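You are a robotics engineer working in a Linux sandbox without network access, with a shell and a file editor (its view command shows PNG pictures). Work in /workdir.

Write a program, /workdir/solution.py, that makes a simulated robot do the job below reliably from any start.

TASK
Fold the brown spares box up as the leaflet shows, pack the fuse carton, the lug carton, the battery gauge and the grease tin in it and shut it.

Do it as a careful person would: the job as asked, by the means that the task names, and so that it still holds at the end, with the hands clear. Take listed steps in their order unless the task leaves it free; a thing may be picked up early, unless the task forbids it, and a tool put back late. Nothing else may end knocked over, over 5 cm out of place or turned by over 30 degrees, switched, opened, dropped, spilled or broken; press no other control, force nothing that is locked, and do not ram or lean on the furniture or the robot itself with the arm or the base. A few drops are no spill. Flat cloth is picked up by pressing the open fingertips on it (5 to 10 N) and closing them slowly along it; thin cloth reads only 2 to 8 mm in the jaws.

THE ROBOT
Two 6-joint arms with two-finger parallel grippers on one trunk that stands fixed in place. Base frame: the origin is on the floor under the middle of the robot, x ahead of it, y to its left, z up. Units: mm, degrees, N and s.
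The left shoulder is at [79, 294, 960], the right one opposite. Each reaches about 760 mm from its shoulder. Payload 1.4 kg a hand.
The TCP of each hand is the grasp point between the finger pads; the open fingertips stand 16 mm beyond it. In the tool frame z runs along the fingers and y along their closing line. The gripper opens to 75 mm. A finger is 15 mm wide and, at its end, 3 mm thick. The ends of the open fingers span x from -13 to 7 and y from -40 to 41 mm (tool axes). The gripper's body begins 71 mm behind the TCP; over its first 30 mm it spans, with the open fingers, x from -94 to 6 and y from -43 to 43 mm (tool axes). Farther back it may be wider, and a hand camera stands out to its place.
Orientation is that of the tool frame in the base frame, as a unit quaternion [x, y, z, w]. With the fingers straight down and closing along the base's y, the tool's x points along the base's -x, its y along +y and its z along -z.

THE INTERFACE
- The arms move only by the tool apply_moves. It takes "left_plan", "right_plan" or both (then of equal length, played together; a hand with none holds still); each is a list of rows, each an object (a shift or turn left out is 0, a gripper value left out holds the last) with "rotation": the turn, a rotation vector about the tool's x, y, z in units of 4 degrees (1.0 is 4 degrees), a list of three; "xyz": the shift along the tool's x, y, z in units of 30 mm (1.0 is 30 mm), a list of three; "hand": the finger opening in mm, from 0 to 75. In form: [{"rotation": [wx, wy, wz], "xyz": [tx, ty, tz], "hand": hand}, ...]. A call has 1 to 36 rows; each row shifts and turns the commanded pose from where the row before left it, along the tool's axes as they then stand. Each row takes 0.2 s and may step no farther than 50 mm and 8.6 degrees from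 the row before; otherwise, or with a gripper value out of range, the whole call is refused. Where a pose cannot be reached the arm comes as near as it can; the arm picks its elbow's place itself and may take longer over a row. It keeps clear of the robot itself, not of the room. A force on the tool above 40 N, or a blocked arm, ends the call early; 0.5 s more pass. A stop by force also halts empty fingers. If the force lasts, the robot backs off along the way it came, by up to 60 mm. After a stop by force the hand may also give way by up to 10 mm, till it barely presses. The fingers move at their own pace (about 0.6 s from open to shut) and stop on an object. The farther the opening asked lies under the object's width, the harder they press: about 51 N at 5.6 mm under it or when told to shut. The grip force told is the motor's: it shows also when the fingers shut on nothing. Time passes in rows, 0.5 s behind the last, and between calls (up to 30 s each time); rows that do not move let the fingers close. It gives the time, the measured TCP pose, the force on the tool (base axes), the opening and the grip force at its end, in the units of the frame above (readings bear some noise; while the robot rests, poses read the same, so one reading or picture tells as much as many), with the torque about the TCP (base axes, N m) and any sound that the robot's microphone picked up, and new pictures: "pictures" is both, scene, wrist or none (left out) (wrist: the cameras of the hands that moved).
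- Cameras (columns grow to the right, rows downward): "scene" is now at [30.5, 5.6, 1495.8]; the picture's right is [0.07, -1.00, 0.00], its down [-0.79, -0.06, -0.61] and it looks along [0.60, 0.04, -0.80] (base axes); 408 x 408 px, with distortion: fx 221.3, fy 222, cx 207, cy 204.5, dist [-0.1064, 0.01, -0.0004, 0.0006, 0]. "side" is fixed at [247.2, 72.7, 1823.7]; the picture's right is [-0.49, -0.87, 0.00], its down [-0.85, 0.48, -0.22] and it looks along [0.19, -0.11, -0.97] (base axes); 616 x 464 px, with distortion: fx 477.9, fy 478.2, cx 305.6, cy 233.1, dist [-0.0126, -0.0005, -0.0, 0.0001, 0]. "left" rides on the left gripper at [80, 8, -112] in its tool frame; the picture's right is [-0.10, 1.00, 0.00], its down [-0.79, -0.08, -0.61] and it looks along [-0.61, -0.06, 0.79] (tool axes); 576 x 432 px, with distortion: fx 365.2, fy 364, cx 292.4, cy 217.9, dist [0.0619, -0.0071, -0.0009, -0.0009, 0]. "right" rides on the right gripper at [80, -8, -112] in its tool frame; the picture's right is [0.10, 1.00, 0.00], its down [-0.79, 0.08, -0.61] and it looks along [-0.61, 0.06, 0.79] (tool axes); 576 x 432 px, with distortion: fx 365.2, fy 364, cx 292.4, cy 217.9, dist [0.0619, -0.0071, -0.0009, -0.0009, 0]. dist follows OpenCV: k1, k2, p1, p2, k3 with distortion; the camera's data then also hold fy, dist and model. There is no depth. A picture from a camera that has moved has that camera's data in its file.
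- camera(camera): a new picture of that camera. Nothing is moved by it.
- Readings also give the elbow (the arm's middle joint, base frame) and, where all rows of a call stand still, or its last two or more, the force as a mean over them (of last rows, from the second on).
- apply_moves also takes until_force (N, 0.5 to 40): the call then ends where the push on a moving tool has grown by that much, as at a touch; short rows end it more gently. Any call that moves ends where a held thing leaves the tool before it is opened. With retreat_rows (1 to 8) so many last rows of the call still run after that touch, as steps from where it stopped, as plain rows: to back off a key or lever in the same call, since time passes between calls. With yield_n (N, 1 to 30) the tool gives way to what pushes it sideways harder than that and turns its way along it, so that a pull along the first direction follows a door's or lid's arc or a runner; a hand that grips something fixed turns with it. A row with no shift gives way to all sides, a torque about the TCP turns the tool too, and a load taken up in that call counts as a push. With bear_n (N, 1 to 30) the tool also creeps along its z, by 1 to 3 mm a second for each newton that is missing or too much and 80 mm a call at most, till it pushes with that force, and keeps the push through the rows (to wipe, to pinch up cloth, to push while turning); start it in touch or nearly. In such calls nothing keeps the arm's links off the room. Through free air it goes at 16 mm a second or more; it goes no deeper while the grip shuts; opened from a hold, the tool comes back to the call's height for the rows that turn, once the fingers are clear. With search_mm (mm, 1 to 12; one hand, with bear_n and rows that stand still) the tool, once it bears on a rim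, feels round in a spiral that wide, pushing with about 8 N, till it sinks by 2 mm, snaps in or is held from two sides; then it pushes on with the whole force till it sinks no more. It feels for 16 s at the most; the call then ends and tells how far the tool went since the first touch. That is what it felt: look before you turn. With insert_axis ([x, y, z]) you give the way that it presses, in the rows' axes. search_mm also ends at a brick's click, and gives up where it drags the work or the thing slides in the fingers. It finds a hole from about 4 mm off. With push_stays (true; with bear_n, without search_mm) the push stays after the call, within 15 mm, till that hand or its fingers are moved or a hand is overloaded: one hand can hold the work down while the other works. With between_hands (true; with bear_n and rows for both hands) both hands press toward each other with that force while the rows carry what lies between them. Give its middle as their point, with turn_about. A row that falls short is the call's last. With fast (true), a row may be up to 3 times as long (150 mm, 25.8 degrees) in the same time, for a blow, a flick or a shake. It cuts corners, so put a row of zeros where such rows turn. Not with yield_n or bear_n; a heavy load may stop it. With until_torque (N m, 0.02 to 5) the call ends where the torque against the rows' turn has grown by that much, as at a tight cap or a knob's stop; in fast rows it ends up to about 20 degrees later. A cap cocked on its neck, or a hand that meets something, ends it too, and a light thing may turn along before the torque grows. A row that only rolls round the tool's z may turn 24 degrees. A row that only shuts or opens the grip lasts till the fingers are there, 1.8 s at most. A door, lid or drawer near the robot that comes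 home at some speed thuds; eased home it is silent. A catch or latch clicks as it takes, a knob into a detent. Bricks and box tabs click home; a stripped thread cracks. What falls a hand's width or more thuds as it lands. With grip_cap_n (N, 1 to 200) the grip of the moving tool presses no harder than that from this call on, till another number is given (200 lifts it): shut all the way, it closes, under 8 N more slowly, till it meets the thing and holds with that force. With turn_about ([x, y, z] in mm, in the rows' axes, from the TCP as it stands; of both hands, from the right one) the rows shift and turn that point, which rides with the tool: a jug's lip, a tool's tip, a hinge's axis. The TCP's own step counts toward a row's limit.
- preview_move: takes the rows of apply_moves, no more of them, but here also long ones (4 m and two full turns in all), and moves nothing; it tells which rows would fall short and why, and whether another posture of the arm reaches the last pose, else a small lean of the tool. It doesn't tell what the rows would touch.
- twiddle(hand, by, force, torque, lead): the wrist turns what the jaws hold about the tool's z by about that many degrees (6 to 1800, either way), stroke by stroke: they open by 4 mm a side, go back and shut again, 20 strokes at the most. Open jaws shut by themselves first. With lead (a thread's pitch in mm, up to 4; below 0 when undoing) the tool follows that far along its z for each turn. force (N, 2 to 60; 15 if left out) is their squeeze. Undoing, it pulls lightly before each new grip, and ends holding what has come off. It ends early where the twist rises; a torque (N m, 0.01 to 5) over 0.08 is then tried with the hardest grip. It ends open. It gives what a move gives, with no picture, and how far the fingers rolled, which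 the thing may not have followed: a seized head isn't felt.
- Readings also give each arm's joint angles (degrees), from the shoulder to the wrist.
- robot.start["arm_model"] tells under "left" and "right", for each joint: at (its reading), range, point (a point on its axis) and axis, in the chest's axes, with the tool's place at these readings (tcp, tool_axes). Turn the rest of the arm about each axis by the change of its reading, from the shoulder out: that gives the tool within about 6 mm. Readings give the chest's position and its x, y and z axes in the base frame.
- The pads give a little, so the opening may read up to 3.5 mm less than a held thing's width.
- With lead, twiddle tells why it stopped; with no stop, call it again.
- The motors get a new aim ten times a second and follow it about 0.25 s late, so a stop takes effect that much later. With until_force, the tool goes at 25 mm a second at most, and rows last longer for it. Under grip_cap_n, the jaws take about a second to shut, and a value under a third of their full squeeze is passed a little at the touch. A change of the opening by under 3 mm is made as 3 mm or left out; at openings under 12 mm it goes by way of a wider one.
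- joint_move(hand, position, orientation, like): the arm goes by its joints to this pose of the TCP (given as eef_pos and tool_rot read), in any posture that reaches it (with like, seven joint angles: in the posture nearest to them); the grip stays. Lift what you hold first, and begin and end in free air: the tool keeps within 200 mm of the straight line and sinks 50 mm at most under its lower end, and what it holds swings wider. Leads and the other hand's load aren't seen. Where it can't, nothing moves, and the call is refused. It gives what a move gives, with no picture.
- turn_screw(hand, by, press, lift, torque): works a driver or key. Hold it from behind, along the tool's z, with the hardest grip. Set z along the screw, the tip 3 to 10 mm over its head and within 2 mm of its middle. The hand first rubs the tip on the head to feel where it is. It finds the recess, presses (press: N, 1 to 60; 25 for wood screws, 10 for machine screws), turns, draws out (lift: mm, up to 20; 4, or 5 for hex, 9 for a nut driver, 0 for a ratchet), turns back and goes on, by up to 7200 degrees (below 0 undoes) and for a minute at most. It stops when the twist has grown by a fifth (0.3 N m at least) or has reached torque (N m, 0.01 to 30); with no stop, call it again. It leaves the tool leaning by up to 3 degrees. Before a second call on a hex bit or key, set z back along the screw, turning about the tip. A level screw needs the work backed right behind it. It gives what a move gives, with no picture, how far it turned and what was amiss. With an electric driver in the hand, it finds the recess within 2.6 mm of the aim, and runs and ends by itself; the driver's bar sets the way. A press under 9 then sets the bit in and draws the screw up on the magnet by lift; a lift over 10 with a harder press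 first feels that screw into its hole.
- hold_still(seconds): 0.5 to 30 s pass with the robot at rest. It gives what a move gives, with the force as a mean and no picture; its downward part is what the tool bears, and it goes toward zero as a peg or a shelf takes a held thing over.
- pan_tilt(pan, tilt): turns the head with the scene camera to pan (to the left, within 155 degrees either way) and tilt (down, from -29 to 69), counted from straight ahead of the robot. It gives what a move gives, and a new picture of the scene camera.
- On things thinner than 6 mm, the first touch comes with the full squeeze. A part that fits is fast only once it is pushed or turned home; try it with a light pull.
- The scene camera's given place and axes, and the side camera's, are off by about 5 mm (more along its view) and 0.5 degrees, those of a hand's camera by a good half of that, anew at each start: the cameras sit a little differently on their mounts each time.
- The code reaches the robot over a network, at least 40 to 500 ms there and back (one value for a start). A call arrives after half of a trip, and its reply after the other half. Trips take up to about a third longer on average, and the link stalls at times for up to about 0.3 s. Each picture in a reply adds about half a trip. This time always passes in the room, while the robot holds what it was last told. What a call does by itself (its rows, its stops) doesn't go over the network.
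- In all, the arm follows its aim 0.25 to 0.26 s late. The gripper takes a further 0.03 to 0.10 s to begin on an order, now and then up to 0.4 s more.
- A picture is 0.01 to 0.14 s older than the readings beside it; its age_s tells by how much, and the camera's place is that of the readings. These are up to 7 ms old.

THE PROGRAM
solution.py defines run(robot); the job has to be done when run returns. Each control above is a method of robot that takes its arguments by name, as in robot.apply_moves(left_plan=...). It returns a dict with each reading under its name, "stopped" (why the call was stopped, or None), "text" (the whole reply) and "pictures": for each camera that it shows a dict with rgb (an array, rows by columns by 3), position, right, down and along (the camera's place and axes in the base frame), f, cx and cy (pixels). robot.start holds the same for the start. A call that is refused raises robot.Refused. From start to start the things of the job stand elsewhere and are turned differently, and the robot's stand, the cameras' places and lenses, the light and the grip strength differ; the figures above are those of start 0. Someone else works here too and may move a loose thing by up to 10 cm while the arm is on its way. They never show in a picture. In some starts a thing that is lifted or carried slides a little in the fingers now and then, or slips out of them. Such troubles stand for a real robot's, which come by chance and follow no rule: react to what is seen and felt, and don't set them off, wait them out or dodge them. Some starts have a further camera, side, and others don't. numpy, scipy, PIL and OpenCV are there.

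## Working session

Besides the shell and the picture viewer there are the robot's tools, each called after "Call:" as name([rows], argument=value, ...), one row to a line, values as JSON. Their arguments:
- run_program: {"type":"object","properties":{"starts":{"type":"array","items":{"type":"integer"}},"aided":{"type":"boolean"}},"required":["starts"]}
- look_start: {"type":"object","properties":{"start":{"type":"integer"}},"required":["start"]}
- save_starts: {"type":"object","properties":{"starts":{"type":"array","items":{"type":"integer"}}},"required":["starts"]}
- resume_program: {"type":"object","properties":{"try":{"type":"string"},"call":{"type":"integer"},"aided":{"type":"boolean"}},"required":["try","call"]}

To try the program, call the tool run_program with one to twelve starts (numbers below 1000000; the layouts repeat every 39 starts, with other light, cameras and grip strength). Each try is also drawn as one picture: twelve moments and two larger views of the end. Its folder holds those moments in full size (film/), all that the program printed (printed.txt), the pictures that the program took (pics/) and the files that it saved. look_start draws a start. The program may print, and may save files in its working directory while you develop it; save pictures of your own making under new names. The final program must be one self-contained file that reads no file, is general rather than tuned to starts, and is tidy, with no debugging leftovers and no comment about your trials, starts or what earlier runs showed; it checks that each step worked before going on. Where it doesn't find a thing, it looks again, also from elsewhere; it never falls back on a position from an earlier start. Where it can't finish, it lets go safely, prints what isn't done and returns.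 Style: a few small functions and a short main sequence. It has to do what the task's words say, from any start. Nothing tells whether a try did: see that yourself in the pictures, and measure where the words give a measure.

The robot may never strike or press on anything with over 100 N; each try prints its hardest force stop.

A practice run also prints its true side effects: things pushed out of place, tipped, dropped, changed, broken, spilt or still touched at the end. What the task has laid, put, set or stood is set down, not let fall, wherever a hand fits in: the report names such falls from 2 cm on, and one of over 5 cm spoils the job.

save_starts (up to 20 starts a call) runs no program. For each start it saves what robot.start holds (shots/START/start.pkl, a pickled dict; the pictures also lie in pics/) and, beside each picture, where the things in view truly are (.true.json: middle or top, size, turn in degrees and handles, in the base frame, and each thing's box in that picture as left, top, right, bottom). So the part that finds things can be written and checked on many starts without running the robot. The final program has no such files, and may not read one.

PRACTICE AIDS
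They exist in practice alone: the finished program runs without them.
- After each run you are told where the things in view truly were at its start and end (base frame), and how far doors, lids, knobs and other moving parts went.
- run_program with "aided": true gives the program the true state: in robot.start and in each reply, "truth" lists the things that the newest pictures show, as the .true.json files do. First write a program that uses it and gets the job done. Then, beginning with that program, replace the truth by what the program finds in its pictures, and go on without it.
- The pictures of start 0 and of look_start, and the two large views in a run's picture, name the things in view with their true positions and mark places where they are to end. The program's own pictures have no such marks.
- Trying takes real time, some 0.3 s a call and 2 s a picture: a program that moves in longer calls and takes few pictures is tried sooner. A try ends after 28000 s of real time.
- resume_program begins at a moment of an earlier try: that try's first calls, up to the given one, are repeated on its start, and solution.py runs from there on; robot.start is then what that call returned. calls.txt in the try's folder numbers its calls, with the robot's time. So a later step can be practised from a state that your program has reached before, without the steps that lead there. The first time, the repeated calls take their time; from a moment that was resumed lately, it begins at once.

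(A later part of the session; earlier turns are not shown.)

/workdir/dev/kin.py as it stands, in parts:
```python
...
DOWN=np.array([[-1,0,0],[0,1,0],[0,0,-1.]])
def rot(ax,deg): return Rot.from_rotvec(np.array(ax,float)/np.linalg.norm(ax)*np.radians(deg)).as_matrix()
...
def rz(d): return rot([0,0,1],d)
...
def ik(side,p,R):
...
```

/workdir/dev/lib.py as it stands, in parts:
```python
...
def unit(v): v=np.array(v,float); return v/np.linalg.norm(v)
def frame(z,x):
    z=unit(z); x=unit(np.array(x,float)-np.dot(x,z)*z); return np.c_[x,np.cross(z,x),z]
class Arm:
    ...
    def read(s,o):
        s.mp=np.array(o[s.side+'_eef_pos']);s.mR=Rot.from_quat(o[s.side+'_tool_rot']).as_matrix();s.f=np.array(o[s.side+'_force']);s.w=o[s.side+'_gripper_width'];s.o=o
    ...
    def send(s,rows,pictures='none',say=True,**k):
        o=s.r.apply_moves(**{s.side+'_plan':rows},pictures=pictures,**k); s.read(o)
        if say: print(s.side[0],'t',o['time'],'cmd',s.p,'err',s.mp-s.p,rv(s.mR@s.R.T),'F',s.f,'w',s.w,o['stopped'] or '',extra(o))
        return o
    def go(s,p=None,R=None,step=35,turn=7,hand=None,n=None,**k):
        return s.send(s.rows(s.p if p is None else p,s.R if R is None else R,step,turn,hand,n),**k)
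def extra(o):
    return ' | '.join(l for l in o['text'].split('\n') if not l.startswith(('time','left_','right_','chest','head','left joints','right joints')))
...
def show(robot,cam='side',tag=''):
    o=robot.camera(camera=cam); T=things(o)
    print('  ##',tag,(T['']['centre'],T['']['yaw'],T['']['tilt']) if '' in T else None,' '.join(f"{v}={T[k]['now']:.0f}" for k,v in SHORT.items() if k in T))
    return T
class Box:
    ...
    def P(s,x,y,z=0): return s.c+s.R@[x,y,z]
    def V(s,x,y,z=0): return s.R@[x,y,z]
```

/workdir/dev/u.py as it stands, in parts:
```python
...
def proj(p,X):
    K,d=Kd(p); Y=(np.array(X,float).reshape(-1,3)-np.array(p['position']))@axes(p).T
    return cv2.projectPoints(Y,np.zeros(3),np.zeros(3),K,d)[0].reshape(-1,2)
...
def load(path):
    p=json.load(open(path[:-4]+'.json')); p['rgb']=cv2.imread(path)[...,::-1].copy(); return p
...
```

View /tmp/m.png

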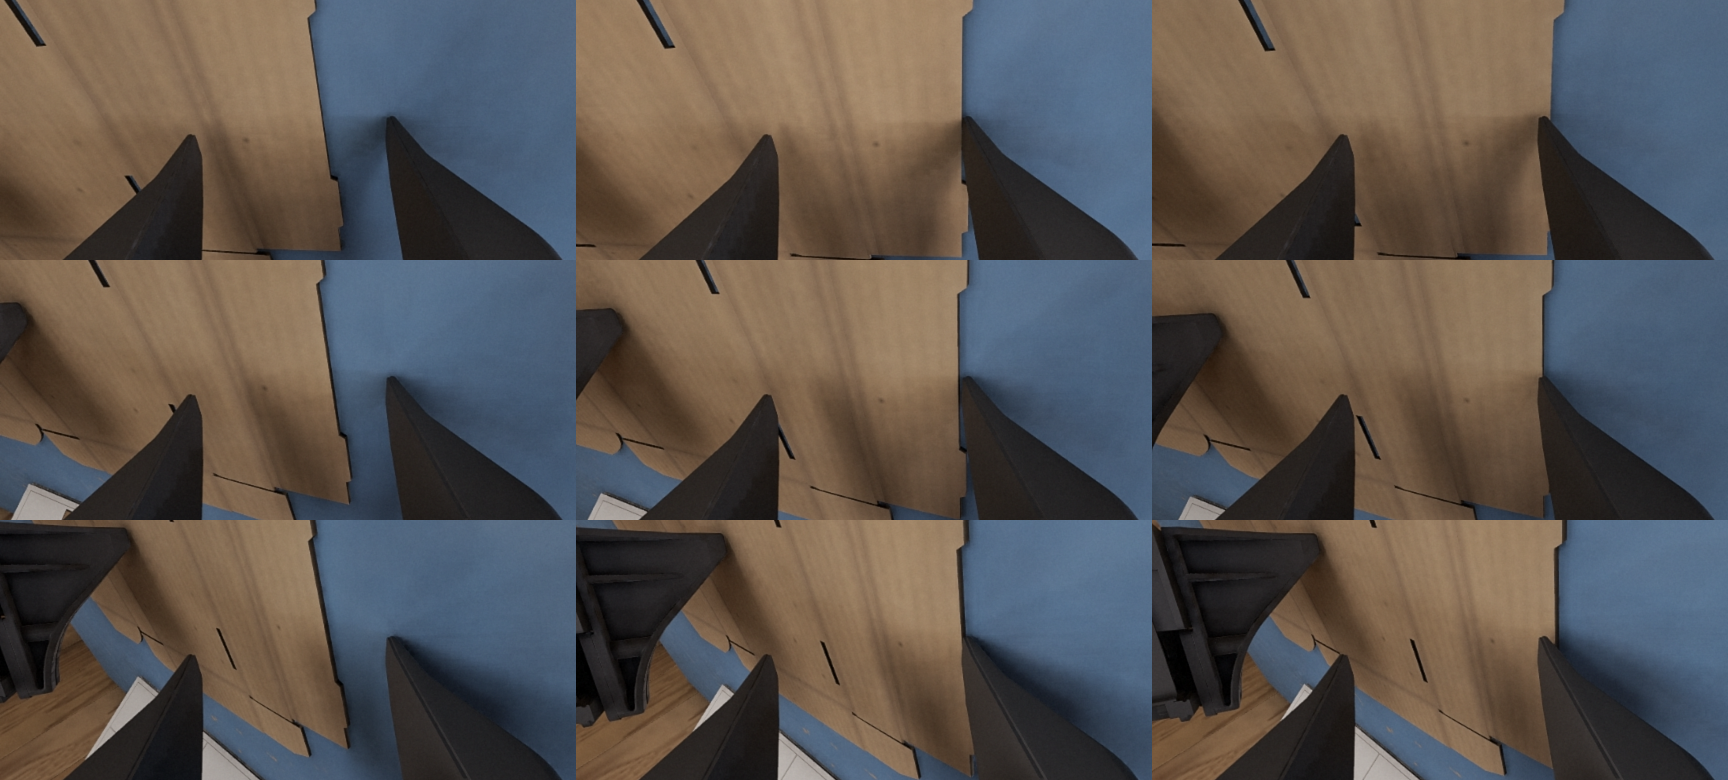

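```bash
cd /workdir; python3 - <<'E'
s=open('dev/lib.py').read()
s=s.replace("""o['stopped'] or '',extra(o))""","""extra(o)[:110])""")
open('dev/lib.py','w').write(s)
E
cat > solution.py <<'E'
import sys; sys.path.insert(0,'/workdir/dev')
from lib import *
def run(robot):
    L=Arm(robot,'left');A=Arm(robot,'right')
    B=Box([416,65],-169)
    R=frame([.3,.35,-1],[-1,-.6,0]); tip=np.array([0,0,16.])
    p=B.P(0,-50,0)-R@tip; print(ik('right',p,R))
    L.go([350,340,900],DOWN,say=False)
    A.go(p+[0,0,60],R,hand=0,say=False)
    A.go(p+[0,0,0],step=10)
    A.go(p+[0,0,-20],step=10)
    A.go(p+[0,0,-45],step=10)
    for tilt in (45,25,10):
        u=B.V(0,1)   # push direction
        z=u*np.sin(np.radians(tilt))+np.array([0,0,-np.cos(np.radians(tilt))])
        R=frame(z,B.V(1,0)); sg=-np.sign(R[:,1]@u)
        tip=np.array([0,sg*38.5,16.])
        p=B.P(0,-195,0)-R@tip; print(tilt,ik('left',p,R))
        L.go(p+[0,0,40],R,say=False)
        L.go(p+[0,0,-8],step=10)
        L.go(L.p+u*35,step=4)
        L.go(L.p+u*15,step=4)
        show(robot,'left')
        for i in range(4):
            L.go(L.p+u*3+[0,0,10],step=2)
            show(robot,'left')
        L.go(L.p-u*60,step=10,say=False); L.go(L.p+[0,0,30],say=False)
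        T=show(robot,'left')
        if T['front wall']['now']+T['inner wall']['now']>3: break
        B=Box(T['']['centre'],T['']['yaw'])
    print('\n'*900)
E
cat > dev/mont.py <<'E'
import sys,glob,cv2,numpy as np,os
# mont.py run cam first last step cols [y0 y1 x0 x1] [scale]
a=sys.argv[1:]
run=sorted(glob.glob('/workdir/runs/*'))[-1] if a[0]=='-' else glob.glob(f'/workdir/runs/{a[0]}*')[0]
fs=sorted(glob.glob(f'{run}/pics/*_{a[1]}.png'))
fs=[fs[int(i)] for i in a[2].split(',')] if ',' in a[2] else fs[slice(*[int(x) if x else None for x in a[2].split(':')])]
cols=int(a[3]); ims=[]
for f in fs:
    im=cv2.imread(f)
    if len(a)>7: im=im[int(a[4]):int(a[5]),int(a[6]):int(a[7])]
    sc=float(a[-1]) if len(a) in (5,9) else 1
    im=cv2.resize(im,None,fx=sc,fy=sc,interpolation=cv2.INTER_CUBIC if sc>1 else cv2.INTER_AREA); cv2.putText(im,os.path.basename(f)[:-4],(2,12),0,.45,(0,255,255),1); ims.append(im)
h=max(i.shape[0] for i in ims);w=max(i.shape[1] for i in ims)
ims=[cv2.copyMakeBorder(i,0,h-i.shape[0],0,w-i.shape[1],0) for i in ims]
while len(ims)%cols: ims.append(ims[0]*0)
cv2.imwrite('/tmp/m.png',np.vstack([np.hstack(ims[i:i+cols]) for i in range(0,len(ims),cols)]))
E
cat > dev/p <<'E'
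#!/bin/bash
grep -v '^$' $(ls -d /workdir/runs/* | tail -1)/printed.txt | cut -c1-${1:-170}
E
chmod +x dev/p
```

```text
(no output)
```

Call:
run_program(starts=[0], aided=true)

```text
start 0: the program ran to its end; ended at 63 s after 53 calls; force stops 0; side effects: spares is still touched; picture: runs/006_start0/film.png
truly, at the start (base frame, mm): brown spares box middle [416.0, 65.0, 741.0], turned -169.0 degrees; fuse carton middle [366.0, 419.0, 749.0], turned 59.0 degrees; brown spares box inside top [416.0, 64.0, 743.0], turned -169.0 degrees; lug carton middle [524.0, 359.0, 750.0], turned -31.0 degrees; battery gauge middle [457.0, -380.0, 750.0], turned 108.0 degrees; grease tin middle [522.0, -293.0, 749.0], turned 139.0 degrees; brown spares box inner wall middle [385.0, 217.0, 741.0], turned to 0.0 degrees (shut 90.0, open 0.0); brown spares box wall top middle [390.0, 191.0, 741.0], turned to -0.0 degrees (shut 90.0, open 0.0); brown spares box front wall middle [396.0, 164.0, 741.0], turned to -0.0 degrees (shut 90.0, open 0.0); brown spares box right front ear middle [277.0, 142.0, 741.0], turned to -0.0 degrees (shut 90.0, open 0.0); brown spares box right side middle [297.0, 42.0, 741.0], turned to 0.0 degrees (shut 90.0, open 0.0); brown spares box left front ear middle [514.0, 189.0, 741.0], turned to -0.0 degrees (shut 90.0, open 0.0); brown spares box left side middle [534.0, 89.0, 741.0], turned to 0.0 degrees (shut 90.0, open 0.0); brown spares box back wall middle [435.0, -33.0, 741.0], turned to -0.0 degrees (shut 90.0, open 0.0); brown spares box right back ear middle [317.0, -57.0, 741.0], turned to 0.0 degrees (shut 90.0, open 0.0); brown spares box left back ear middle [553.0, -9.0, 741.0], turned to 0.0 degrees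 (shut 90.0, open 0.0)
truly, at the end (base frame, mm): brown spares box middle [427.0, 70.0, 741.0], turned -170.0 degrees; fuse carton middle [366.0, 419.0, 749.0], turned 59.0 degrees; brown spares box inside top [428.0, 68.0, 743.0], turned -170.0 degrees; lug carton middle [524.0, 359.0, 750.0], turned -31.0 degrees; battery gauge middle [457.0, -380.0, 750.0], turned 108.0 degrees; grease tin middle [522.0, -293.0, 749.0], turned 139.0 degrees; brown spares box front wall middle [409.0, 169.0, 741.0], turned to 0.0 degrees (shut 90.0, open 0.0); brown spares box inner wall middle [400.0, 223.0, 742.0], turned to 0.6 degrees (shut 90.0, open 0.0); brown spares box wall top middle [404.0, 196.0, 742.0], turned to 0.4 degrees (shut 90.0, open 0.0); brown spares box right side middle [309.0, 49.0, 742.0], turned to 0.2 degrees (shut 90.0, open 0.0); brown spares box left side middle [546.0, 92.0, 742.0], turned to 0.2 degrees (shut 90.0, open 0.0); brown spares box right front ear middle [290.0, 149.0, 742.0], turned to 0.0 degrees (shut 90.0, open 0.0); brown spares box left front ear middle [528.0, 192.0, 742.0], turned to 0.1 degrees (shut 90.0, open 0.0); brown spares box back wall middle [445.0, -29.0, 741.0], turned to 0.0 degrees (shut 90.0, open 0.0); brown spares box right back ear middle [327.0, -50.0, 742.0], turned to 0.0 degrees (shut 90.0, open 0.0); brown spares box left back ear middle [564.0, -7.0, 742.0], turned to 0.0 degrees (shut 90.0, open 0.0)
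truly, parts that move: brown spares box inner wall turns from 90 (shut) to 0 (open) degrees: 0 at the start, 0 to 4.7 on the way, 0.6 at the end; brown spares box wall top turns from 90 (shut) to 0 (open) degrees: -0 at the start, -0.1 to 5.2 on the way, 0.4 at the end; brown spares box front wall turns from 90 (shut) to 0 (open) degrees: -0 at the start, -0 to 6.4 on the way, 0 at the end; brown spares box right front ear turns from 90 (shut) to 0 (open) degrees: -0 at the start, -0 to -0 on the way, 0 at the end; brown spares box right side turns from 90 (shut) to 0 (open) degrees: 0 at the start, 0 to 0.2 on the way, 0.2 at the end; brown spares box left front ear turns from 90 (shut) to 0 (open) degrees: -0 at the start, -0 to 0.1 on the way, 0.1 at the end; brown spares box left side turns from 90 (shut) to 0 (open) degrees: 0 at the start, 0 to 0.2 on the way, 0.2 at the end; brown spares box back wall turns from 90 (shut) to 0 (open) degrees: -0 at the start, -0 to -0 on the way, 0 at the end
172.3 802.8] err [ -4.7   6.9 -12.8] [ 1.1  0.8 -0. ] F [ 0.8 -0.3 -1.8] w 75.0 
  ##  ([427.0, 69.0, 741.0], -170.0, 0) iw=0 wt=-0 fw=0 rfe=0 lfe=0 rbe=0 lbe=0 rs=0 ls=0 bw=0
  ##  ([427.0, 69.0, 741.0], -170.0, 0) iw=0 wt=-0 fw=0 rfe=0 lfe=0 rbe=0 lbe=0 rs=0 ls=0 bw=0
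10 (array([ -5.7,  39. , 105.8,  32.5,  -9.6, -15.9]), np.float64(358.61089269817876))
l t 48.6 cmd [399.2 226.4 754.4] err [2.3 2.2 7.7] [-0.4 -1.  -0.1] F [-1.3  1.2  8.8] w 74.9 
l t 51.0 cmd [405.3 192.  754.4] err [-2.4 26.8  4.8] [5.  0.2 0.3] F [-3.2  5.2  6.7] w 75.0 
l t 52.4 cmd [407.9 177.2 754.4] err [-4.  30.3  4.5] [5.8 0.7 0.3] F [-2.8  5.1  5.5] w 75.0 
  ##  ([427.0, 70.0, 741.0], -170.0, 0) iw=0 wt=-0 fw=0 rfe=0 lfe=0 rbe=0 lbe=0 rs=0 ls=0 bw=0
l t 54.4 cmd [408.4 174.2 764.4] err [-4.3 33.  -5.3] [5.8 0.7 0.4] F [-1.9  7.   1. ] w 75.0 
  ##  ([427.0, 70.0, 741.0], -170.0, 0) iw=0 wt=-0 fw=0 rfe=0 lfe=0 rbe=0 lbe=0 rs=0 ls=0 bw=0
l t 56.4 cmd [409.  171.3 774.4] err [ -4.8  35.5 -13.7] [6.4 0.8 0.4] F [-0.6  9.  -0.7] w 75.0 
  ##  ([427.0, 70.0, 741.0], -170.0, 0) iw=0 wt=-0 fw=1 rfe=0 lfe=0 rbe=0 lbe=0 rs=0 ls=0 bw=0
l t 58.3 cmd [409.5 168.3 784.4] err [ -4.9  37.6 -15.3] [7.  1.3 0.3] F [ 1.   8.6 -1.8] w 75.0 
  ##  ([427.0, 70.0, 741.0], -170.0, 0) iw=2 wt=2 fw=4 rfe=0 lfe=0 rbe=0 lbe=0 rs=0 ls=0 bw=0
l t 60.2 cmd [410.  165.4 794.4] err [ -4.9  38.8 -16. ] [7.2 1.3 0.3] F [-0.3  8.6 -1.7] w 75.0 
  ##  ([427.0, 70.0, 741.0], -170.0, 0) iw=5 wt=5 fw=6 rfe=0 lfe=0 rbe=0 lbe=0 rs=0 ls=0 bw=0
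  ##  ([427.0, 70.0, 741.0], -170.0, 0) iw=1 wt=0 fw=0 rfe=0 lfe=0 rbe=0 lbe=0 rs=0 ls=0 bw=0
```

```bash
cd /workdir; dev/p
```

```text
(array([48.4, 58. , 71.7, 25.6,  0.4, 19.2]), np.float64(451.7124445194705))
r t 7.6 cmd [402.1 109.  754.5] err [ 2.2  2.3 11.9] [ 0.8 -0.7  0.3] F [-0.8 -1.3  3.1] w 0.0 
r t 8.6 cmd [402.1 109.  734.5] err [ 3.8  3.7 30.8] [ 1.3 -1.   0.3] F [-3.1 -3.7  8.1] w 0.0 
r t 9.8 cmd [402.1 109.  709.5] err [ 8.5 11.  54.4] [ 2.6 -1.7  0.6] F [-4.8 -6.8 17.6] w 0.0 
45 (array([ 10.6,  39.4, 114.7,  25.6, -45. ,  -0.5]), np.float64(328.8215615827281))
l t 13.4 cmd [381.8 240.8 770.5] err [1.8 1.4 7.2] [ 0.5 -0.6 -0. ] F [-0.2  1.9  4.9] w 74.8 
l t 15.8 cmd [388.5 206.4 770.5] err [ 9.4 21.4  6. ] [ 1.9 -0.7  2.9] F [-0.9 11.6  9.5] w 75.0 
l t 17.2 cmd [391.4 191.7 770.5] err [12.3 29.8  4.9] [ 4.  -1.2  3.6] F [-1.9 12.9 11. ] w 75.0 
  ##  ([426.0, 68.0, 741.0], -170.0, 0) iw=0 wt=0 fw=0 rfe=0 lfe=0 rbe=0 lbe=0 rs=0 ls=0 bw=0
l t 19.2 cmd [391.9 188.8 780.5] err [11.2 31.6 -5.3] [ 5.6 -1.6  3.1] F [ 0.1 12.9  5.4] w 75.0 
  ##  ([426.0, 68.0, 741.0], -170.0, 0) iw=0 wt=0 fw=0 rfe=0 lfe=0 rbe=0 lbe=0 rs=0 ls=0 bw=0
l t 21.1 cmd [392.5 185.8 790.5] err [  8.2  33.7 -15.1] [ 6.5 -1.3  2.7] F [ 1.9 11.4 -0.8] w 75.0 
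  ##  ([426.0, 68.0, 741.0], -170.0, 0) iw=0 wt=0 fw=0 rfe=0 lfe=0 rbe=0 lbe=0 rs=0 ls=0 bw=0
l t 23.1 cmd [393.1 182.9 800.5] err [ -2.4   6.5 -11.7] [ 2.7  0.3 -0.1] F [ 1.4 -0.9 -2. ] w 75.0 
  ##  ([426.0, 68.0, 741.0], -170.0, 0) iw=0 wt=-0 fw=0 rfe=0 lfe=0 rbe=0 lbe=0 rs=0 ls=0 bw=0
l t 25.1 cmd [393.7 179.9 810.5] err [-1.7  5.5 -9.3] [1.2 0.3 0.5] F [ 0.6  1.5 -1.6] w 75.0 
  ##  ([426.0, 68.0, 741.0], -170.0, 0) iw=0 wt=-0 fw=0 rfe=0 lfe=0 rbe=0 lbe=0 rs=0 ls=0 bw=0
  ##  ([426.0, 69.0, 741.0], -170.0, 0) iw=0 wt=-0 fw=0 rfe=0 lfe=0 rbe=0 lbe=0 rs=0 ls=0 bw=0
25 (array([  1.6,  37.6, 109.8,  28.7, -24.7,  -9.3]), np.float64(345.5440561911126))
l t 31.0 cmd [397.  233.3 762.8] err [3.9 1.6 7.3] [-0.6 -0.9  0.1] F [-0.5  1.9  6.2] w 74.8 
l t 33.4 cmd [403.1 198.9 762.8] err [-0.3 31.5  4.7] [5.2 0.2 1.8] F [-2.8  9.1 10.5] w 75.0 
l t 34.8 cmd [405.7 184.1 762.8] err [ 0.2 28.1  4.7] [ 4.7 -0.   1.8] F [-3.   8.1  8.7] w 75.0 
  ##  ([426.0, 69.0, 741.0], -170.0, 0) iw=0 wt=-0 fw=0 rfe=0 lfe=0 rbe=0 lbe=0 rs=0 ls=0 bw=0
l t 36.7 cmd [406.2 181.1 772.8] err [-3.1 30.3 -5.5] [5.5 0.7 1.5] F [-2.7  8.6  3.2] w 75.0 
  ##  ([426.0, 69.0, 741.0], -170.0, 0) iw=0 wt=-0 fw=0 rfe=0 lfe=0 rbe=0 lbe=0 rs=0 ls=0 bw=0
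l t 38.7 cmd [406.7 178.2 782.8] err [-10.1  31.6 -15.3] [6.4 2.1 1.1] F [-2.6  7.3 -1.7] w 75.0 
  ##  ([426.0, 69.0, 741.0], -170.0, 0) iw=0 wt=-0 fw=0 rfe=0 lfe=0 rbe=0 lbe=0 rs=0 ls=0 bw=0
l t 40.6 cmd [407.3 175.2 792.8] err [-8.1  5.7 -9.1] [ 1.3  1.7 -0.2] F [ 0.6 -1.  -1.8] w 75.0 
  ##  ([427.0, 69.0, 741.0], -170.0, 0) iw=0 wt=-0 fw=0 rfe=0 lfe=0 rbe=0 lbe=0 rs=0 ls=0 bw=0
l t 42.6 cmd [407.8 172.3 802.8] err [ -4.7   6.9 -12.8] [ 1.1  0.8 -0. ] F [ 0.8 -0.3 -1.8] w 75.0 
  ##  ([427.0, 69.0, 741.0], -170.0, 0) iw=0 wt=-0 fw=0 rfe=0 lfe=0 rbe=0 lbe=0 rs=0 ls=0 bw=0
  ##  ([427.0, 69.0, 741.0], -170.0, 0) iw=0 wt=-0 fw=0 rfe=0 lfe=0 rbe=0 lbe=0 rs=0 ls=0 bw=0
10 (array([ -5.7,  39. , 105.8,  32.5,  -9.6, -15.9]), np.float64(358.61089269817876))
l t 48.6 cmd [399.2 226.4 754.4] err [2.3 2.2 7.7] [-0.4 -1.  -0.1] F [-1.3  1.2  8.8] w 74.9 
l t 51.0 cmd [405.3 192.  754.4] err [-2.4 26.8  4.8] [5.  0.2 0.3] F [-3.2  5.2  6.7] w 75.0 
l t 52.4 cmd [407.9 177.2 754.4] err [-4.  30.3  4.5] [5.8 0.7 0.3] F [-2.8  5.1  5.5] w 75.0 
  ##  ([427.0, 70.0, 741.0], -170.0, 0) iw=0 wt=-0 fw=0 rfe=0 lfe=0 rbe=0 lbe=0 rs=0 ls=0 bw=0
l t 54.4 cmd [408.4 174.2 764.4] err [-4.3 33.  -5.3] [5.8 0.7 0.4] F [-1.9  7.   1. ] w 75.0 
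  ##  ([427.0, 70.0, 741.0], -170.0, 0) iw=0 wt=-0 fw=0 rfe=0 lfe=0 rbe=0 lbe=0 rs=0 ls=0 bw=0
l t 56.4 cmd [409.  171.3 774.4] err [ -4.8  35.5 -13.7] [6.4 0.8 0.4] F [-0.6  9.  -0.7] w 75.0 
  ##  ([427.0, 70.0, 741.0], -170.0, 0) iw=0 wt=-0 fw=1 rfe=0 lfe=0 rbe=0 lbe=0 rs=0 ls=0 bw=0
l t 58.3 cmd [409.5 168.3 784.4] err [ -4.9  37.6 -15.3] [7.  1.3 0.3] F [ 1.   8.6 -1.8] w 75.0 
  ##  ([427.0, 70.0, 741.0], -170.0, 0) iw=2 wt=2 fw=4 rfe=0 lfe=0 rbe=0 lbe=0 rs=0 ls=0 bw=0
l t 60.2 cmd [410.  165.4 794.4] err [ -4.9  38.8 -16. ] [7.2 1.3 0.3] F [-0.3  8.6 -1.7] w 75.0 
  ##  ([427.0, 70.0, 741.0], -170.0, 0) iw=5 wt=5 fw=6 rfe=0 lfe=0 rbe=0 lbe=0 rs=0 ls=0 bw=0
  ##  ([427.0, 70.0, 741.0], -170.0, 0) iw=1 wt=0 fw=0 rfe=0 lfe=0 rbe=0 lbe=0 rs=0 ls=0 bw=0
```

```bash
cd /workdir
cat >> dev/lib.py <<'E'
Z=np.array([0,0,1.])
def pad_frame(u,cam,lean=8,tilt=20):
    "closing line along u (push direction); camera toward cam; top leans back from u by lean and toward the camera by tilt"
    cam=unit(cam); R=frame(-Z,cam)
    R=rot(np.cross(Z,cam),tilt)@R
    R=rot(np.cross(Z,-u),lean)@R
    sg=-np.sign(R[:,1]@u)
    return R,sg
E
cat > solution.py <<'E'
import sys; sys.path.insert(0,'/workdir/dev')
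from lib import *
def run(robot):
    L=Arm(robot,'left');A=Arm(robot,'right')
    B=Box([319,90],176)
    L.go([330,340,900],DOWN,say=False)
    R=frame([.1,.5,-1],[-1,-.3,0]); tip=np.array([0,0,16.])
    p=B.P(20,30,0)-R@tip; print(ik('right',p,R))
    A.go(p+[0,0,60],R,hand=60,say=False)
    A.go(p+[0,0,-30],step=10)
    u=B.V(1,0); R,sg=pad_frame(u,B.V(0,-1),8,25); tip=np.array([0,sg*38,16.])
    P=lambda i,z: B.P(-144.5+i,-30,z)-R@tip
    print(ik('left',P(0,0),R))
    L.go(P(-15,60),R)
    L.go(P(-15,-5),step=10,pictures='wrist')
    L.go(P(22,-3),step=4,pictures='wrist')
    for i,z in ((25,15),(28,28),(36,38),(48,42),(55,40)):
        L.go(P(i,z),step=3); show(robot,'left')
    for i,z in ((55,40),(68,38),(76,32),(82,22)):
        L.go(P(i,z),step=5); show(robot,'left','pushed')
        L.go(P(0,45),step=10,say=False); show(robot,'left','released')
    robot.hold_still(seconds=20); show(robot,'left','20s')
    L.go(P(0,90)); A.go(A.p+[0,0,100])
    print('\n'*1500)
E
```

```text
(no output)
```

Call:
run_program(starts=[1], aided=true)

```text
start 1: the program ran to its end; ended at 68 s after 36 calls; force stops 0; side effects: none; picture: runs/007_start1/film.png
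truly, at the start (base frame, mm): brown spares box middle [319.0, 90.0, 741.0], turned 176.0 degrees; fuse carton middle [310.0, 347.0, 749.0], turned -131.0 degrees; brown spares box inside top [319.0, 88.0, 743.0], turned 176.0 degrees; lug carton middle [359.0, 444.0, 750.0], turned -39.0 degrees; battery gauge middle [385.0, -407.0, 750.0], turned -174.0 degrees; grease tin middle [508.0, -290.0, 749.0], turned -113.0 degrees; brown spares box lid middle [305.0, -106.0, 741.0], turned to 0.0 degrees (shut 90.0, open 0.0); brown spares box lid flap middle [298.0, -196.0, 741.0], turned to 0.0 degrees (shut 90.0, open 0.0); brown spares box left lid wing middle [414.0, -117.0, 741.0], turned to 0.0 degrees (shut 90.0, open 0.0); brown spares box back wall middle [311.0, -10.0, 741.0], turned to -0.0 degrees (shut 90.0, open 0.0); brown spares box right lid wing middle [194.0, -101.0, 741.0], turned to 0.0 degrees (shut 90.0, open 0.0); brown spares box front wall middle [326.0, 191.0, 741.0], turned to -0.0 degrees (shut 90.0, open 0.0); brown spares box wall top middle [328.0, 218.0, 741.0], turned to -0.0 degrees (shut 90.0, open 0.0); brown spares box right front ear middle [206.0, 201.0, 741.0], turned to -0.0 degrees (shut 90.0, open 0.0); brown spares box inner wall middle [330.0, 245.0, 741.0], turned to 0.0 degrees (shut 90.0, open 0.0); brown spares box left back ear middle [432.0, -18.0, 741.0], turned to 0.0 degrees (shut 90.0, open 0.0)
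truly, at the end (base frame, mm): brown spares box middle [315.0, 113.0, 741.0], turned 176.0 degrees; fuse carton middle [310.0, 347.0, 749.0], turned -131.0 degrees; brown spares box inside top [315.0, 112.0, 743.0], turned 176.0 degrees; lug carton middle [359.0, 444.0, 750.0], turned -39.0 degrees; battery gauge middle [385.0, -407.0, 750.0], turned -174.0 degrees; grease tin middle [508.0, -290.0, 749.0], turned -113.0 degrees; brown spares box left side middle [435.0, 105.0, 742.0], turned to 0.1 degrees (shut 90.0, open 0.0); brown spares box back wall middle [308.0, 13.0, 742.0], turned to 0.0 degrees (shut 90.0, open 0.0); brown spares box left front ear middle [442.0, 208.0, 742.0], turned to -0.0 degrees (shut 90.0, open 0.0); brown spares box right back ear middle [188.0, 21.0, 742.0], turned to 0.2 degrees (shut 90.0, open 0.0); brown spares box left back ear middle [428.0, 5.0, 742.0], turned to 0.2 degrees (shut 90.0, open 0.0); brown spares box right side middle [194.0, 121.0, 742.0], turned to 0.2 degrees (shut 90.0, open 0.0); brown spares box lid middle [302.0, -82.0, 742.0], turned to -0.1 degrees (shut 90.0, open 0.0); brown spares box front wall middle [321.0, 214.0, 742.0], turned to 0.1 degrees (shut 90.0, open 0.0); brown spares box wall top middle [323.0, 241.0, 742.0], turned to -0.0 degrees (shut 90.0, open 0.0); brown spares box right lid wing middle [191.0, -78.0, 742.0], turned to -0.0 degrees (shut 90.0, open 0.0)
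truly, parts that move: brown spares box lid turns from 90 (shut) to 0 (open) degrees: 0 at the start, -0.3 to 0 on the way, -0.1 at the end; brown spares box lid flap turns from 90 (shut) to 0 (open) degrees: 0 at the start, 0 to 0 on the way, 0 at the end; brown spares box left lid wing turns from 90 (shut) to 0 (open) degrees: 0 at the start, 0 to 0 on the way, 0 at the end; brown spares box back wall turns from 90 (shut) to 0 (open) degrees: -0 at the start, -0 to 0.3 on the way, 0 at the end; brown spares box right lid wing turns from 90 (shut) to 0 (open) degrees: 0 at the start, 0 to 0 on the way, -0 at the end; brown spares box front wall turns from 90 (shut) to 0 (open) degrees: -0 at the start, -0 to 0.4 on the way, 0.1 at the end; brown spares box wall top turns from 90 (shut) to 0 (open) degrees: -0 at the start, -0 to -0 on the way, -0 at the end; brown spares box right front ear turns from 90 (shut) to 0 (open) degrees: -0 at the start, -0 to -0 on the way, -0 at the end
9.8 17.2 -0.3] [ -0.  -19.4   8. ] F [20.1  8.7  1.4] w 73.3 
  ## pushed ([316.0, 116.0, 741.0], 176.0, 0) wt=-0 fw=0 lfe=-0 rbe=0 lbe=0 rs=0 ls=0 bw=0 lid=-0 rw=-0
  ## released ([316.0, 116.0, 741.0], 176.0, 0) wt=-0 fw=0 rfe=-0 lfe=-0 rbe=0 lbe=0 rs=0 ls=0 bw=0 lid=-0
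l t 42.2 cmd [348.4 124.8 781.6] err [99.5 13.3  9.3] [ -1.4 -20.8   8.4] F [20.1  8.5  3.5] w 73.1 
  ## pushed ([316.0, 116.0, 741.0], 176.0, 0) wt=-0 fw=0 lfe=-0 rbe=0 lbe=0 rs=0 ls=0 bw=0 lid=-0 rw=-0
  ## released ([316.0, 116.0, 741.0], 176.0, 0) wt=-0 fw=0 rfe=-0 lfe=-0 rbe=0 lbe=0 rs=0 ls=0 bw=0 lid=-0
  ## 20s ([316.0, 116.0, 741.0], 176.0, 0) wt=-0 fw=0 rfe=-0 lfe=-0 rbe=0 lbe=0 rs=0 ls=0 bw=0 lid=-0
l t 66.6 cmd [430.2 119.1 849.6] err [ 10.8  13.  -65.3] [ 2.3 -5.4  2.2] F [ 2.9  1.7 -0.8] w 74.6 left hand out of reach, approached as far as the arm can: row 1 (row 1: the arm would meet the other arm; shor
r t 67.8 cmd [295.5  54.3 824.3] err [-10.5  -7.2 -11.3] [-1.4  2.6  0.6] F [-1.3 -0.1 -1.4] w 60.0
```

```bash
cd /workdir; dev/p; python3 dev/mont.py - left 1:17 4 0.7
```

```text
(array([ 47.7,  39.9, 110.8,   5.7,  13.5,  36.5]), np.float64(342.09121646778306))
r t 6.3 cmd [295.5  54.3 724.3] err [ 8.3  9.2 47.1] [ 3.4  0.8 -0.3] F [ -3.6 -10.8  25.5] w 59.7 
(array([-21.1,  47.1,  90.1,  42.6, -26.2,  71.1]), np.float64(406.03120616326595))
l t 9.7 cmd [445.2 118.  819.6] err [0.1 4.1 2.5] [ 0.6 -0.4  0.6] F [-4.9  0.9  0.8] w 75.0 
l t 11.7 cmd [445.2 118.  754.6] err [3.5 1.6 7.2] [ 0.4 -0.7  0.4] F [1.3 1.2 2. ] w 75.0 
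l t 14.4 cmd [408.2 120.6 756.6] err [42.5  3.   3.4] [-0.5 -7.3  3.2] F [10.3  1.5 -1.4] w 74.1 
l t 16.5 cmd [405.2 120.8 774.6] err [41.6 12.6 -9.2] [ 2.2 -7.5  3.4] F [13.   1.9 -7.7] w 74.1 
  ##  ([320.0, 105.0, 741.0], 176.0, 0) iw=-0 wt=-0 fw=0 lfe=-0 rbe=0 lbe=0 rs=0 ls=0 bw=0 lid=-0
l t 18.3 cmd [402.3 121.  787.6] err [ 43.1  16.8 -20.1] [ 3.4 -7.8  3.5] F [11.8  1.2 -7.4] w 74.1 
  ##  ([320.0, 108.0, 741.0], 176.0, 0) iw=-0 wt=-0 fw=0 lfe=-0 rbe=0 lbe=0 rs=0 ls=0 bw=0 lid=-0
l t 20.1 cmd [394.3 121.6 797.6] err [ 50.9  16.4 -30.1] [ 3.4 -7.7  3.5] F [11.8  1.9 -7.7] w 74.1 
  ##  ([320.0, 108.0, 741.0], 176.0, 0) iw=-0 wt=-0 fw=0 lfe=-0 rbe=0 lbe=0 rs=0 ls=0 bw=0 lid=-0
l t 21.9 cmd [382.3 122.4 801.6] err [ 62.7  15.9 -34. ] [ 3.4 -7.7  3.5] F [12.6  2.3 -7.3] w 74.1 
  ##  ([320.0, 109.0, 741.0], 176.0, 0) iw=-0 wt=-0 fw=0 lfe=-0 rbe=0 lbe=0 rs=0 ls=0 bw=0 lid=-0
l t 23.3 cmd [375.3 122.9 799.6] err [ 70.   17.  -30.4] [ 3.5 -9.   3.6] F [12.9  2.2 -5.9] w 74.0 
  ##  ([320.0, 109.0, 741.0], 176.0, 0) iw=-0 wt=-0 fw=0 lfe=-0 rbe=0 lbe=0 rs=0 ls=0 bw=0 lid=-0
l t 24.3 cmd [375.3 122.9 799.6] err [ 70.   17.1 -30.4] [ 3.5 -9.   3.6] F [13.   2.2 -6.7] w 74.1 
  ## pushed ([319.0, 109.0, 741.0], 176.0, 0) iw=-0 wt=-0 fw=0 lfe=-0 rbe=0 lbe=0 rs=0 ls=0 bw=0 lid=-0
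  ## released ([320.0, 113.0, 741.0], 176.0, 0) iw=-0 wt=-0 fw=0 lfe=-0 rbe=0 lbe=0 rs=0 ls=0 bw=0 lid=-0
l t 29.3 cmd [362.4 123.8 797.6] err [ 80.4  29.8 -15.9] [  3.5 -17.5   8.5] F [21.3  7.9 -5.7] w 73.3 
  ## pushed ([317.0, 115.0, 741.0], 176.0, 0) iw=-0 wt=-0 fw=0 lfe=-0 rbe=0 lbe=0 rs=0 ls=0 bw=0 lid=-0
  ## released ([316.0, 116.0, 741.0], 176.0, 0) iw=-0 wt=-0 fw=0 lfe=-0 rbe=0 lbe=0 rs=0 ls=0 bw=0 lid=-0
l t 35.4 cmd [354.4 124.4 791.6] err [89.8 17.2 -0.3] [ -0.  -19.4   8. ] F [20.1  8.7  1.4] w 73.3 
  ## pushed ([316.0, 116.0, 741.0], 176.0, 0) wt=-0 fw=0 lfe=-0 rbe=0 lbe=0 rs=0 ls=0 bw=0 lid=-0 rw=-0
  ## released ([316.0, 116.0, 741.0], 176.0, 0) wt=-0 fw=0 rfe=-0 lfe=-0 rbe=0 lbe=0 rs=0 ls=0 bw=0 lid=-0
l t 42.2 cmd [348.4 124.8 781.6] err [99.5 13.3  9.3] [ -1.4 -20.8   8.4] F [20.1  8.5  3.5] w 73.1 
  ## pushed ([316.0, 116.0, 741.0], 176.0, 0) wt=-0 fw=0 lfe=-0 rbe=0 lbe=0 rs=0 ls=0 bw=0 lid=-0 rw=-0
  ## released ([316.0, 116.0, 741.0], 176.0, 0) wt=-0 fw=0 rfe=-0 lfe=-0 rbe=0 lbe=0 rs=0 ls=0 bw=0 lid=-0
  ## 20s ([316.0, 116.0, 741.0], 176.0, 0) wt=-0 fw=0 rfe=-0 lfe=-0 rbe=0 lbe=0 rs=0 ls=0 bw=0 lid=-0
l t 66.6 cmd [430.2 119.1 849.6] err [ 10.8  13.  -65.3] [ 2.3 -5.4  2.2] F [ 2.9  1.7 -0.8] w 74.6 left hand out of reach, approached as far as the arm can: row 1 (row 1
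r t 67.8 cmd [295.5  54.3 824.3] err [-10.5  -7.2 -11.3] [-1.4  2.6  0.6] F [-1.3 -0.1 -1.4] w 60.0 
```

View /tmp/m.png

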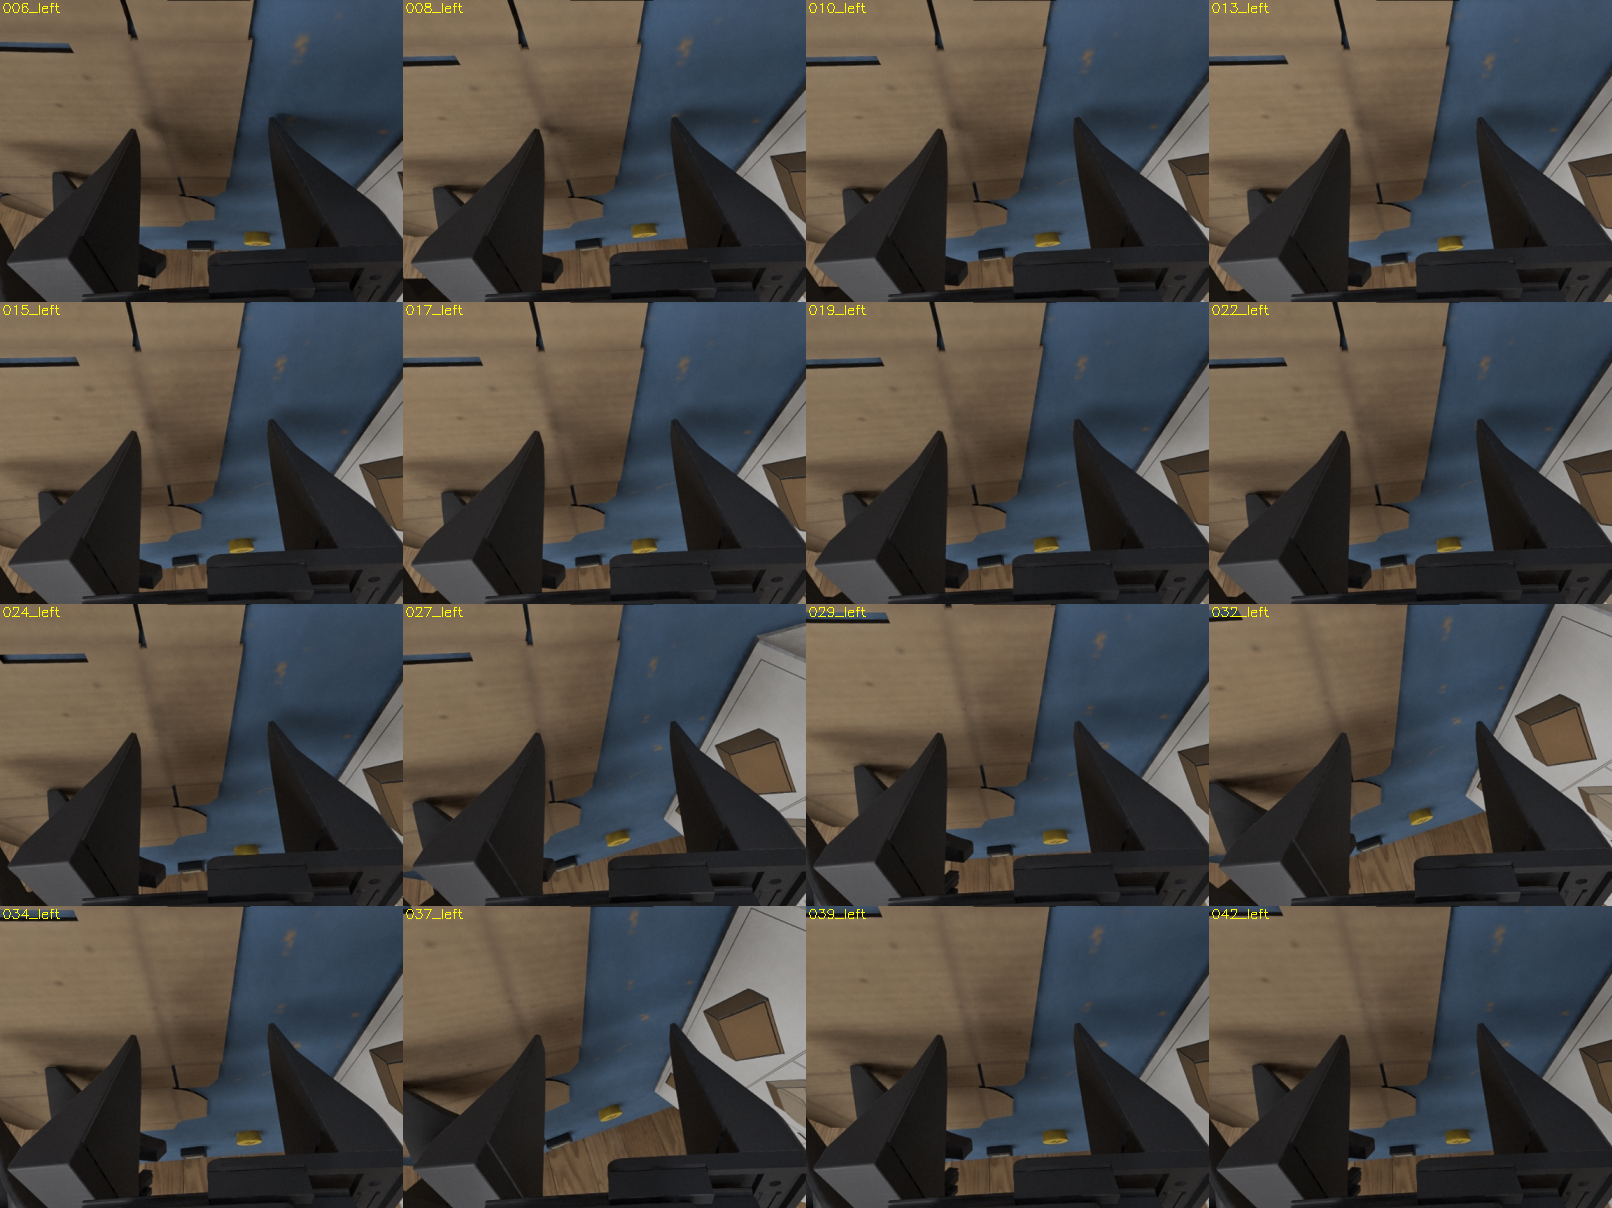

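```bash
cd /workdir/runs/007_start1; ls film; python3 -c "
import cv2,glob,numpy as np
fs=sorted(glob.glob('film/*')); print([cv2.imread(f).shape for f in fs][:3])
cv2.imwrite('/tmp/m.png',cv2.imread(fs[3]))"
```

```text
00_0s.png
01_6s.png
02_12s.png
03_12s.png
04_18s.png
05_23s.png
06_29s.png
07_35s.png
08_42s.png
09_42s.png
10_66s.png
11_68s.png
[(400, 640, 3), (400, 640, 3), (400, 640, 3)]
```

View /tmp/m.png

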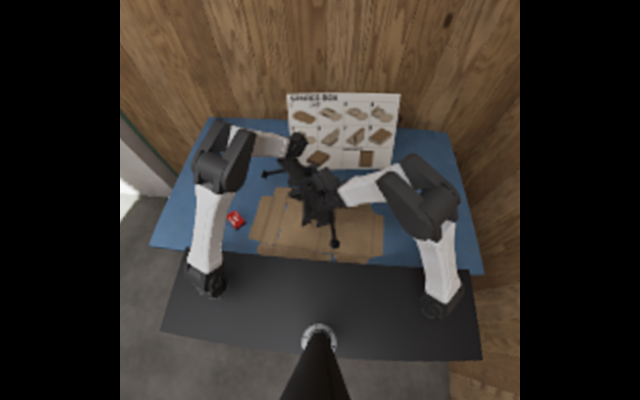

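```bash
cd /workdir; cat >> dev/kin.py <<'E'
def hand_balls(w=75):
    B=[]
    for s in (-1,1):
        for z,x0,x1,t in ((13,-4,2,3),(0,-10,2,5),(-15,-19,1,8),(-32,-32,-1,13),(-48,-52,-3,18),(-64,-84,-4,22)):
            for x in np.linspace(x0,x1,max(2,int((x1-x0)/12)+1)):
                tt=t*(1-.6*(x1-x)/(x1-x0+20))
                B.append((x,s*(w/2+tt/2),z,tt/2+1))
    for x in (-82,-57,-32,-7):
        for y in (-32,0,32): B.append((x,y,-82,15))
    for z in (-110,-135,-160): B.append((-44.5,0,z,31))
    B+=[(80,0,-112,22),(55,0,-122,9),(30,0,-132,9),(5,0,-142,9),(-85,0,-112,20)]
    return np.array(B,float)
def arm_balls(side,p,R,w=75):
    H=hand_balls(w); P=np.c_[np.array(p)+H[:,:3]@R.T,H[:,3]]
    w5=np.array(p)-44.5*R[:,0]-166*R[:,2]; o=np.array([60,300 if side=='left' else -300,960.])
    j,D=ik(side,p,R); a=np.radians(j[0]); e=np.array([np.cos(a),np.sin(a),0]); n=np.array([-e[1],e[0],0])
    d=R[:,2]-(R[:,2]@n)*n; d/=np.linalg.norm(d); m=np.cross(d,n); w4=w5-74*d
    sh=np.radians(j[1]); el=o+20*e+264*(np.sin(sh)*e+np.cos(sh)*np.array([0,0,1]))
    X=[(*w5,33),(*(w5+40*m),33),(*(w5+62*m),30),(*(w4+35*m+25*d),28),(*w4,40)]+[(*(w4+(el-w4)*t),36) for t in (.2,.4,.6,.8,1)]
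    return np.vstack([P,X])
def gap(A,B):
    return (np.linalg.norm(A[:,None,:3]-B[None,:,:3],axis=2)-A[:,None,3]-B[None,:,3]).min()
def margin(side,p,R):
    j,D=ik(side,p,R)
    return min(88-abs(j[3]),88-abs(j[4]),118-abs(j[5]),175-j[2],(512-D)/2,118-j[1])
E
cd dev; python3 - <<'E'
from u import *
from kin import *
import glob
fs=sorted(glob.glob('/workdir/runs/004_start0/pics/*_left.png'))[1:]
ims=[]
for f,a,w in zip(fs,(0,50,90,90,0,-60),(75,75,75,0,0,0)):
    if a in (0,) and w==0 or (a==90 and w==0): continue
    p=load(f); im=cv2.convertScaleAbs(p['rgb'][...,::-1].copy(),alpha=1.6)
    B=arm_balls('right',[400,-60,897],rz(a)@DOWN,w)
    uv=proj(p,B[:,:3]); d=(B[:,:3]-p['position'])@p['along']
    for q,r,dd in zip(uv,B[:,3],d):
        if dd>50 and abs(q).max()<2000: cv2.circle(im,(int(q[0]),int(q[1])),int(r/dd*365),(0,255,0),1)
    ims.append(im[:380,:440])
cv2.imwrite('/tmp/m.png',np.hstack(ims))
E
```

```text
(no output)
```

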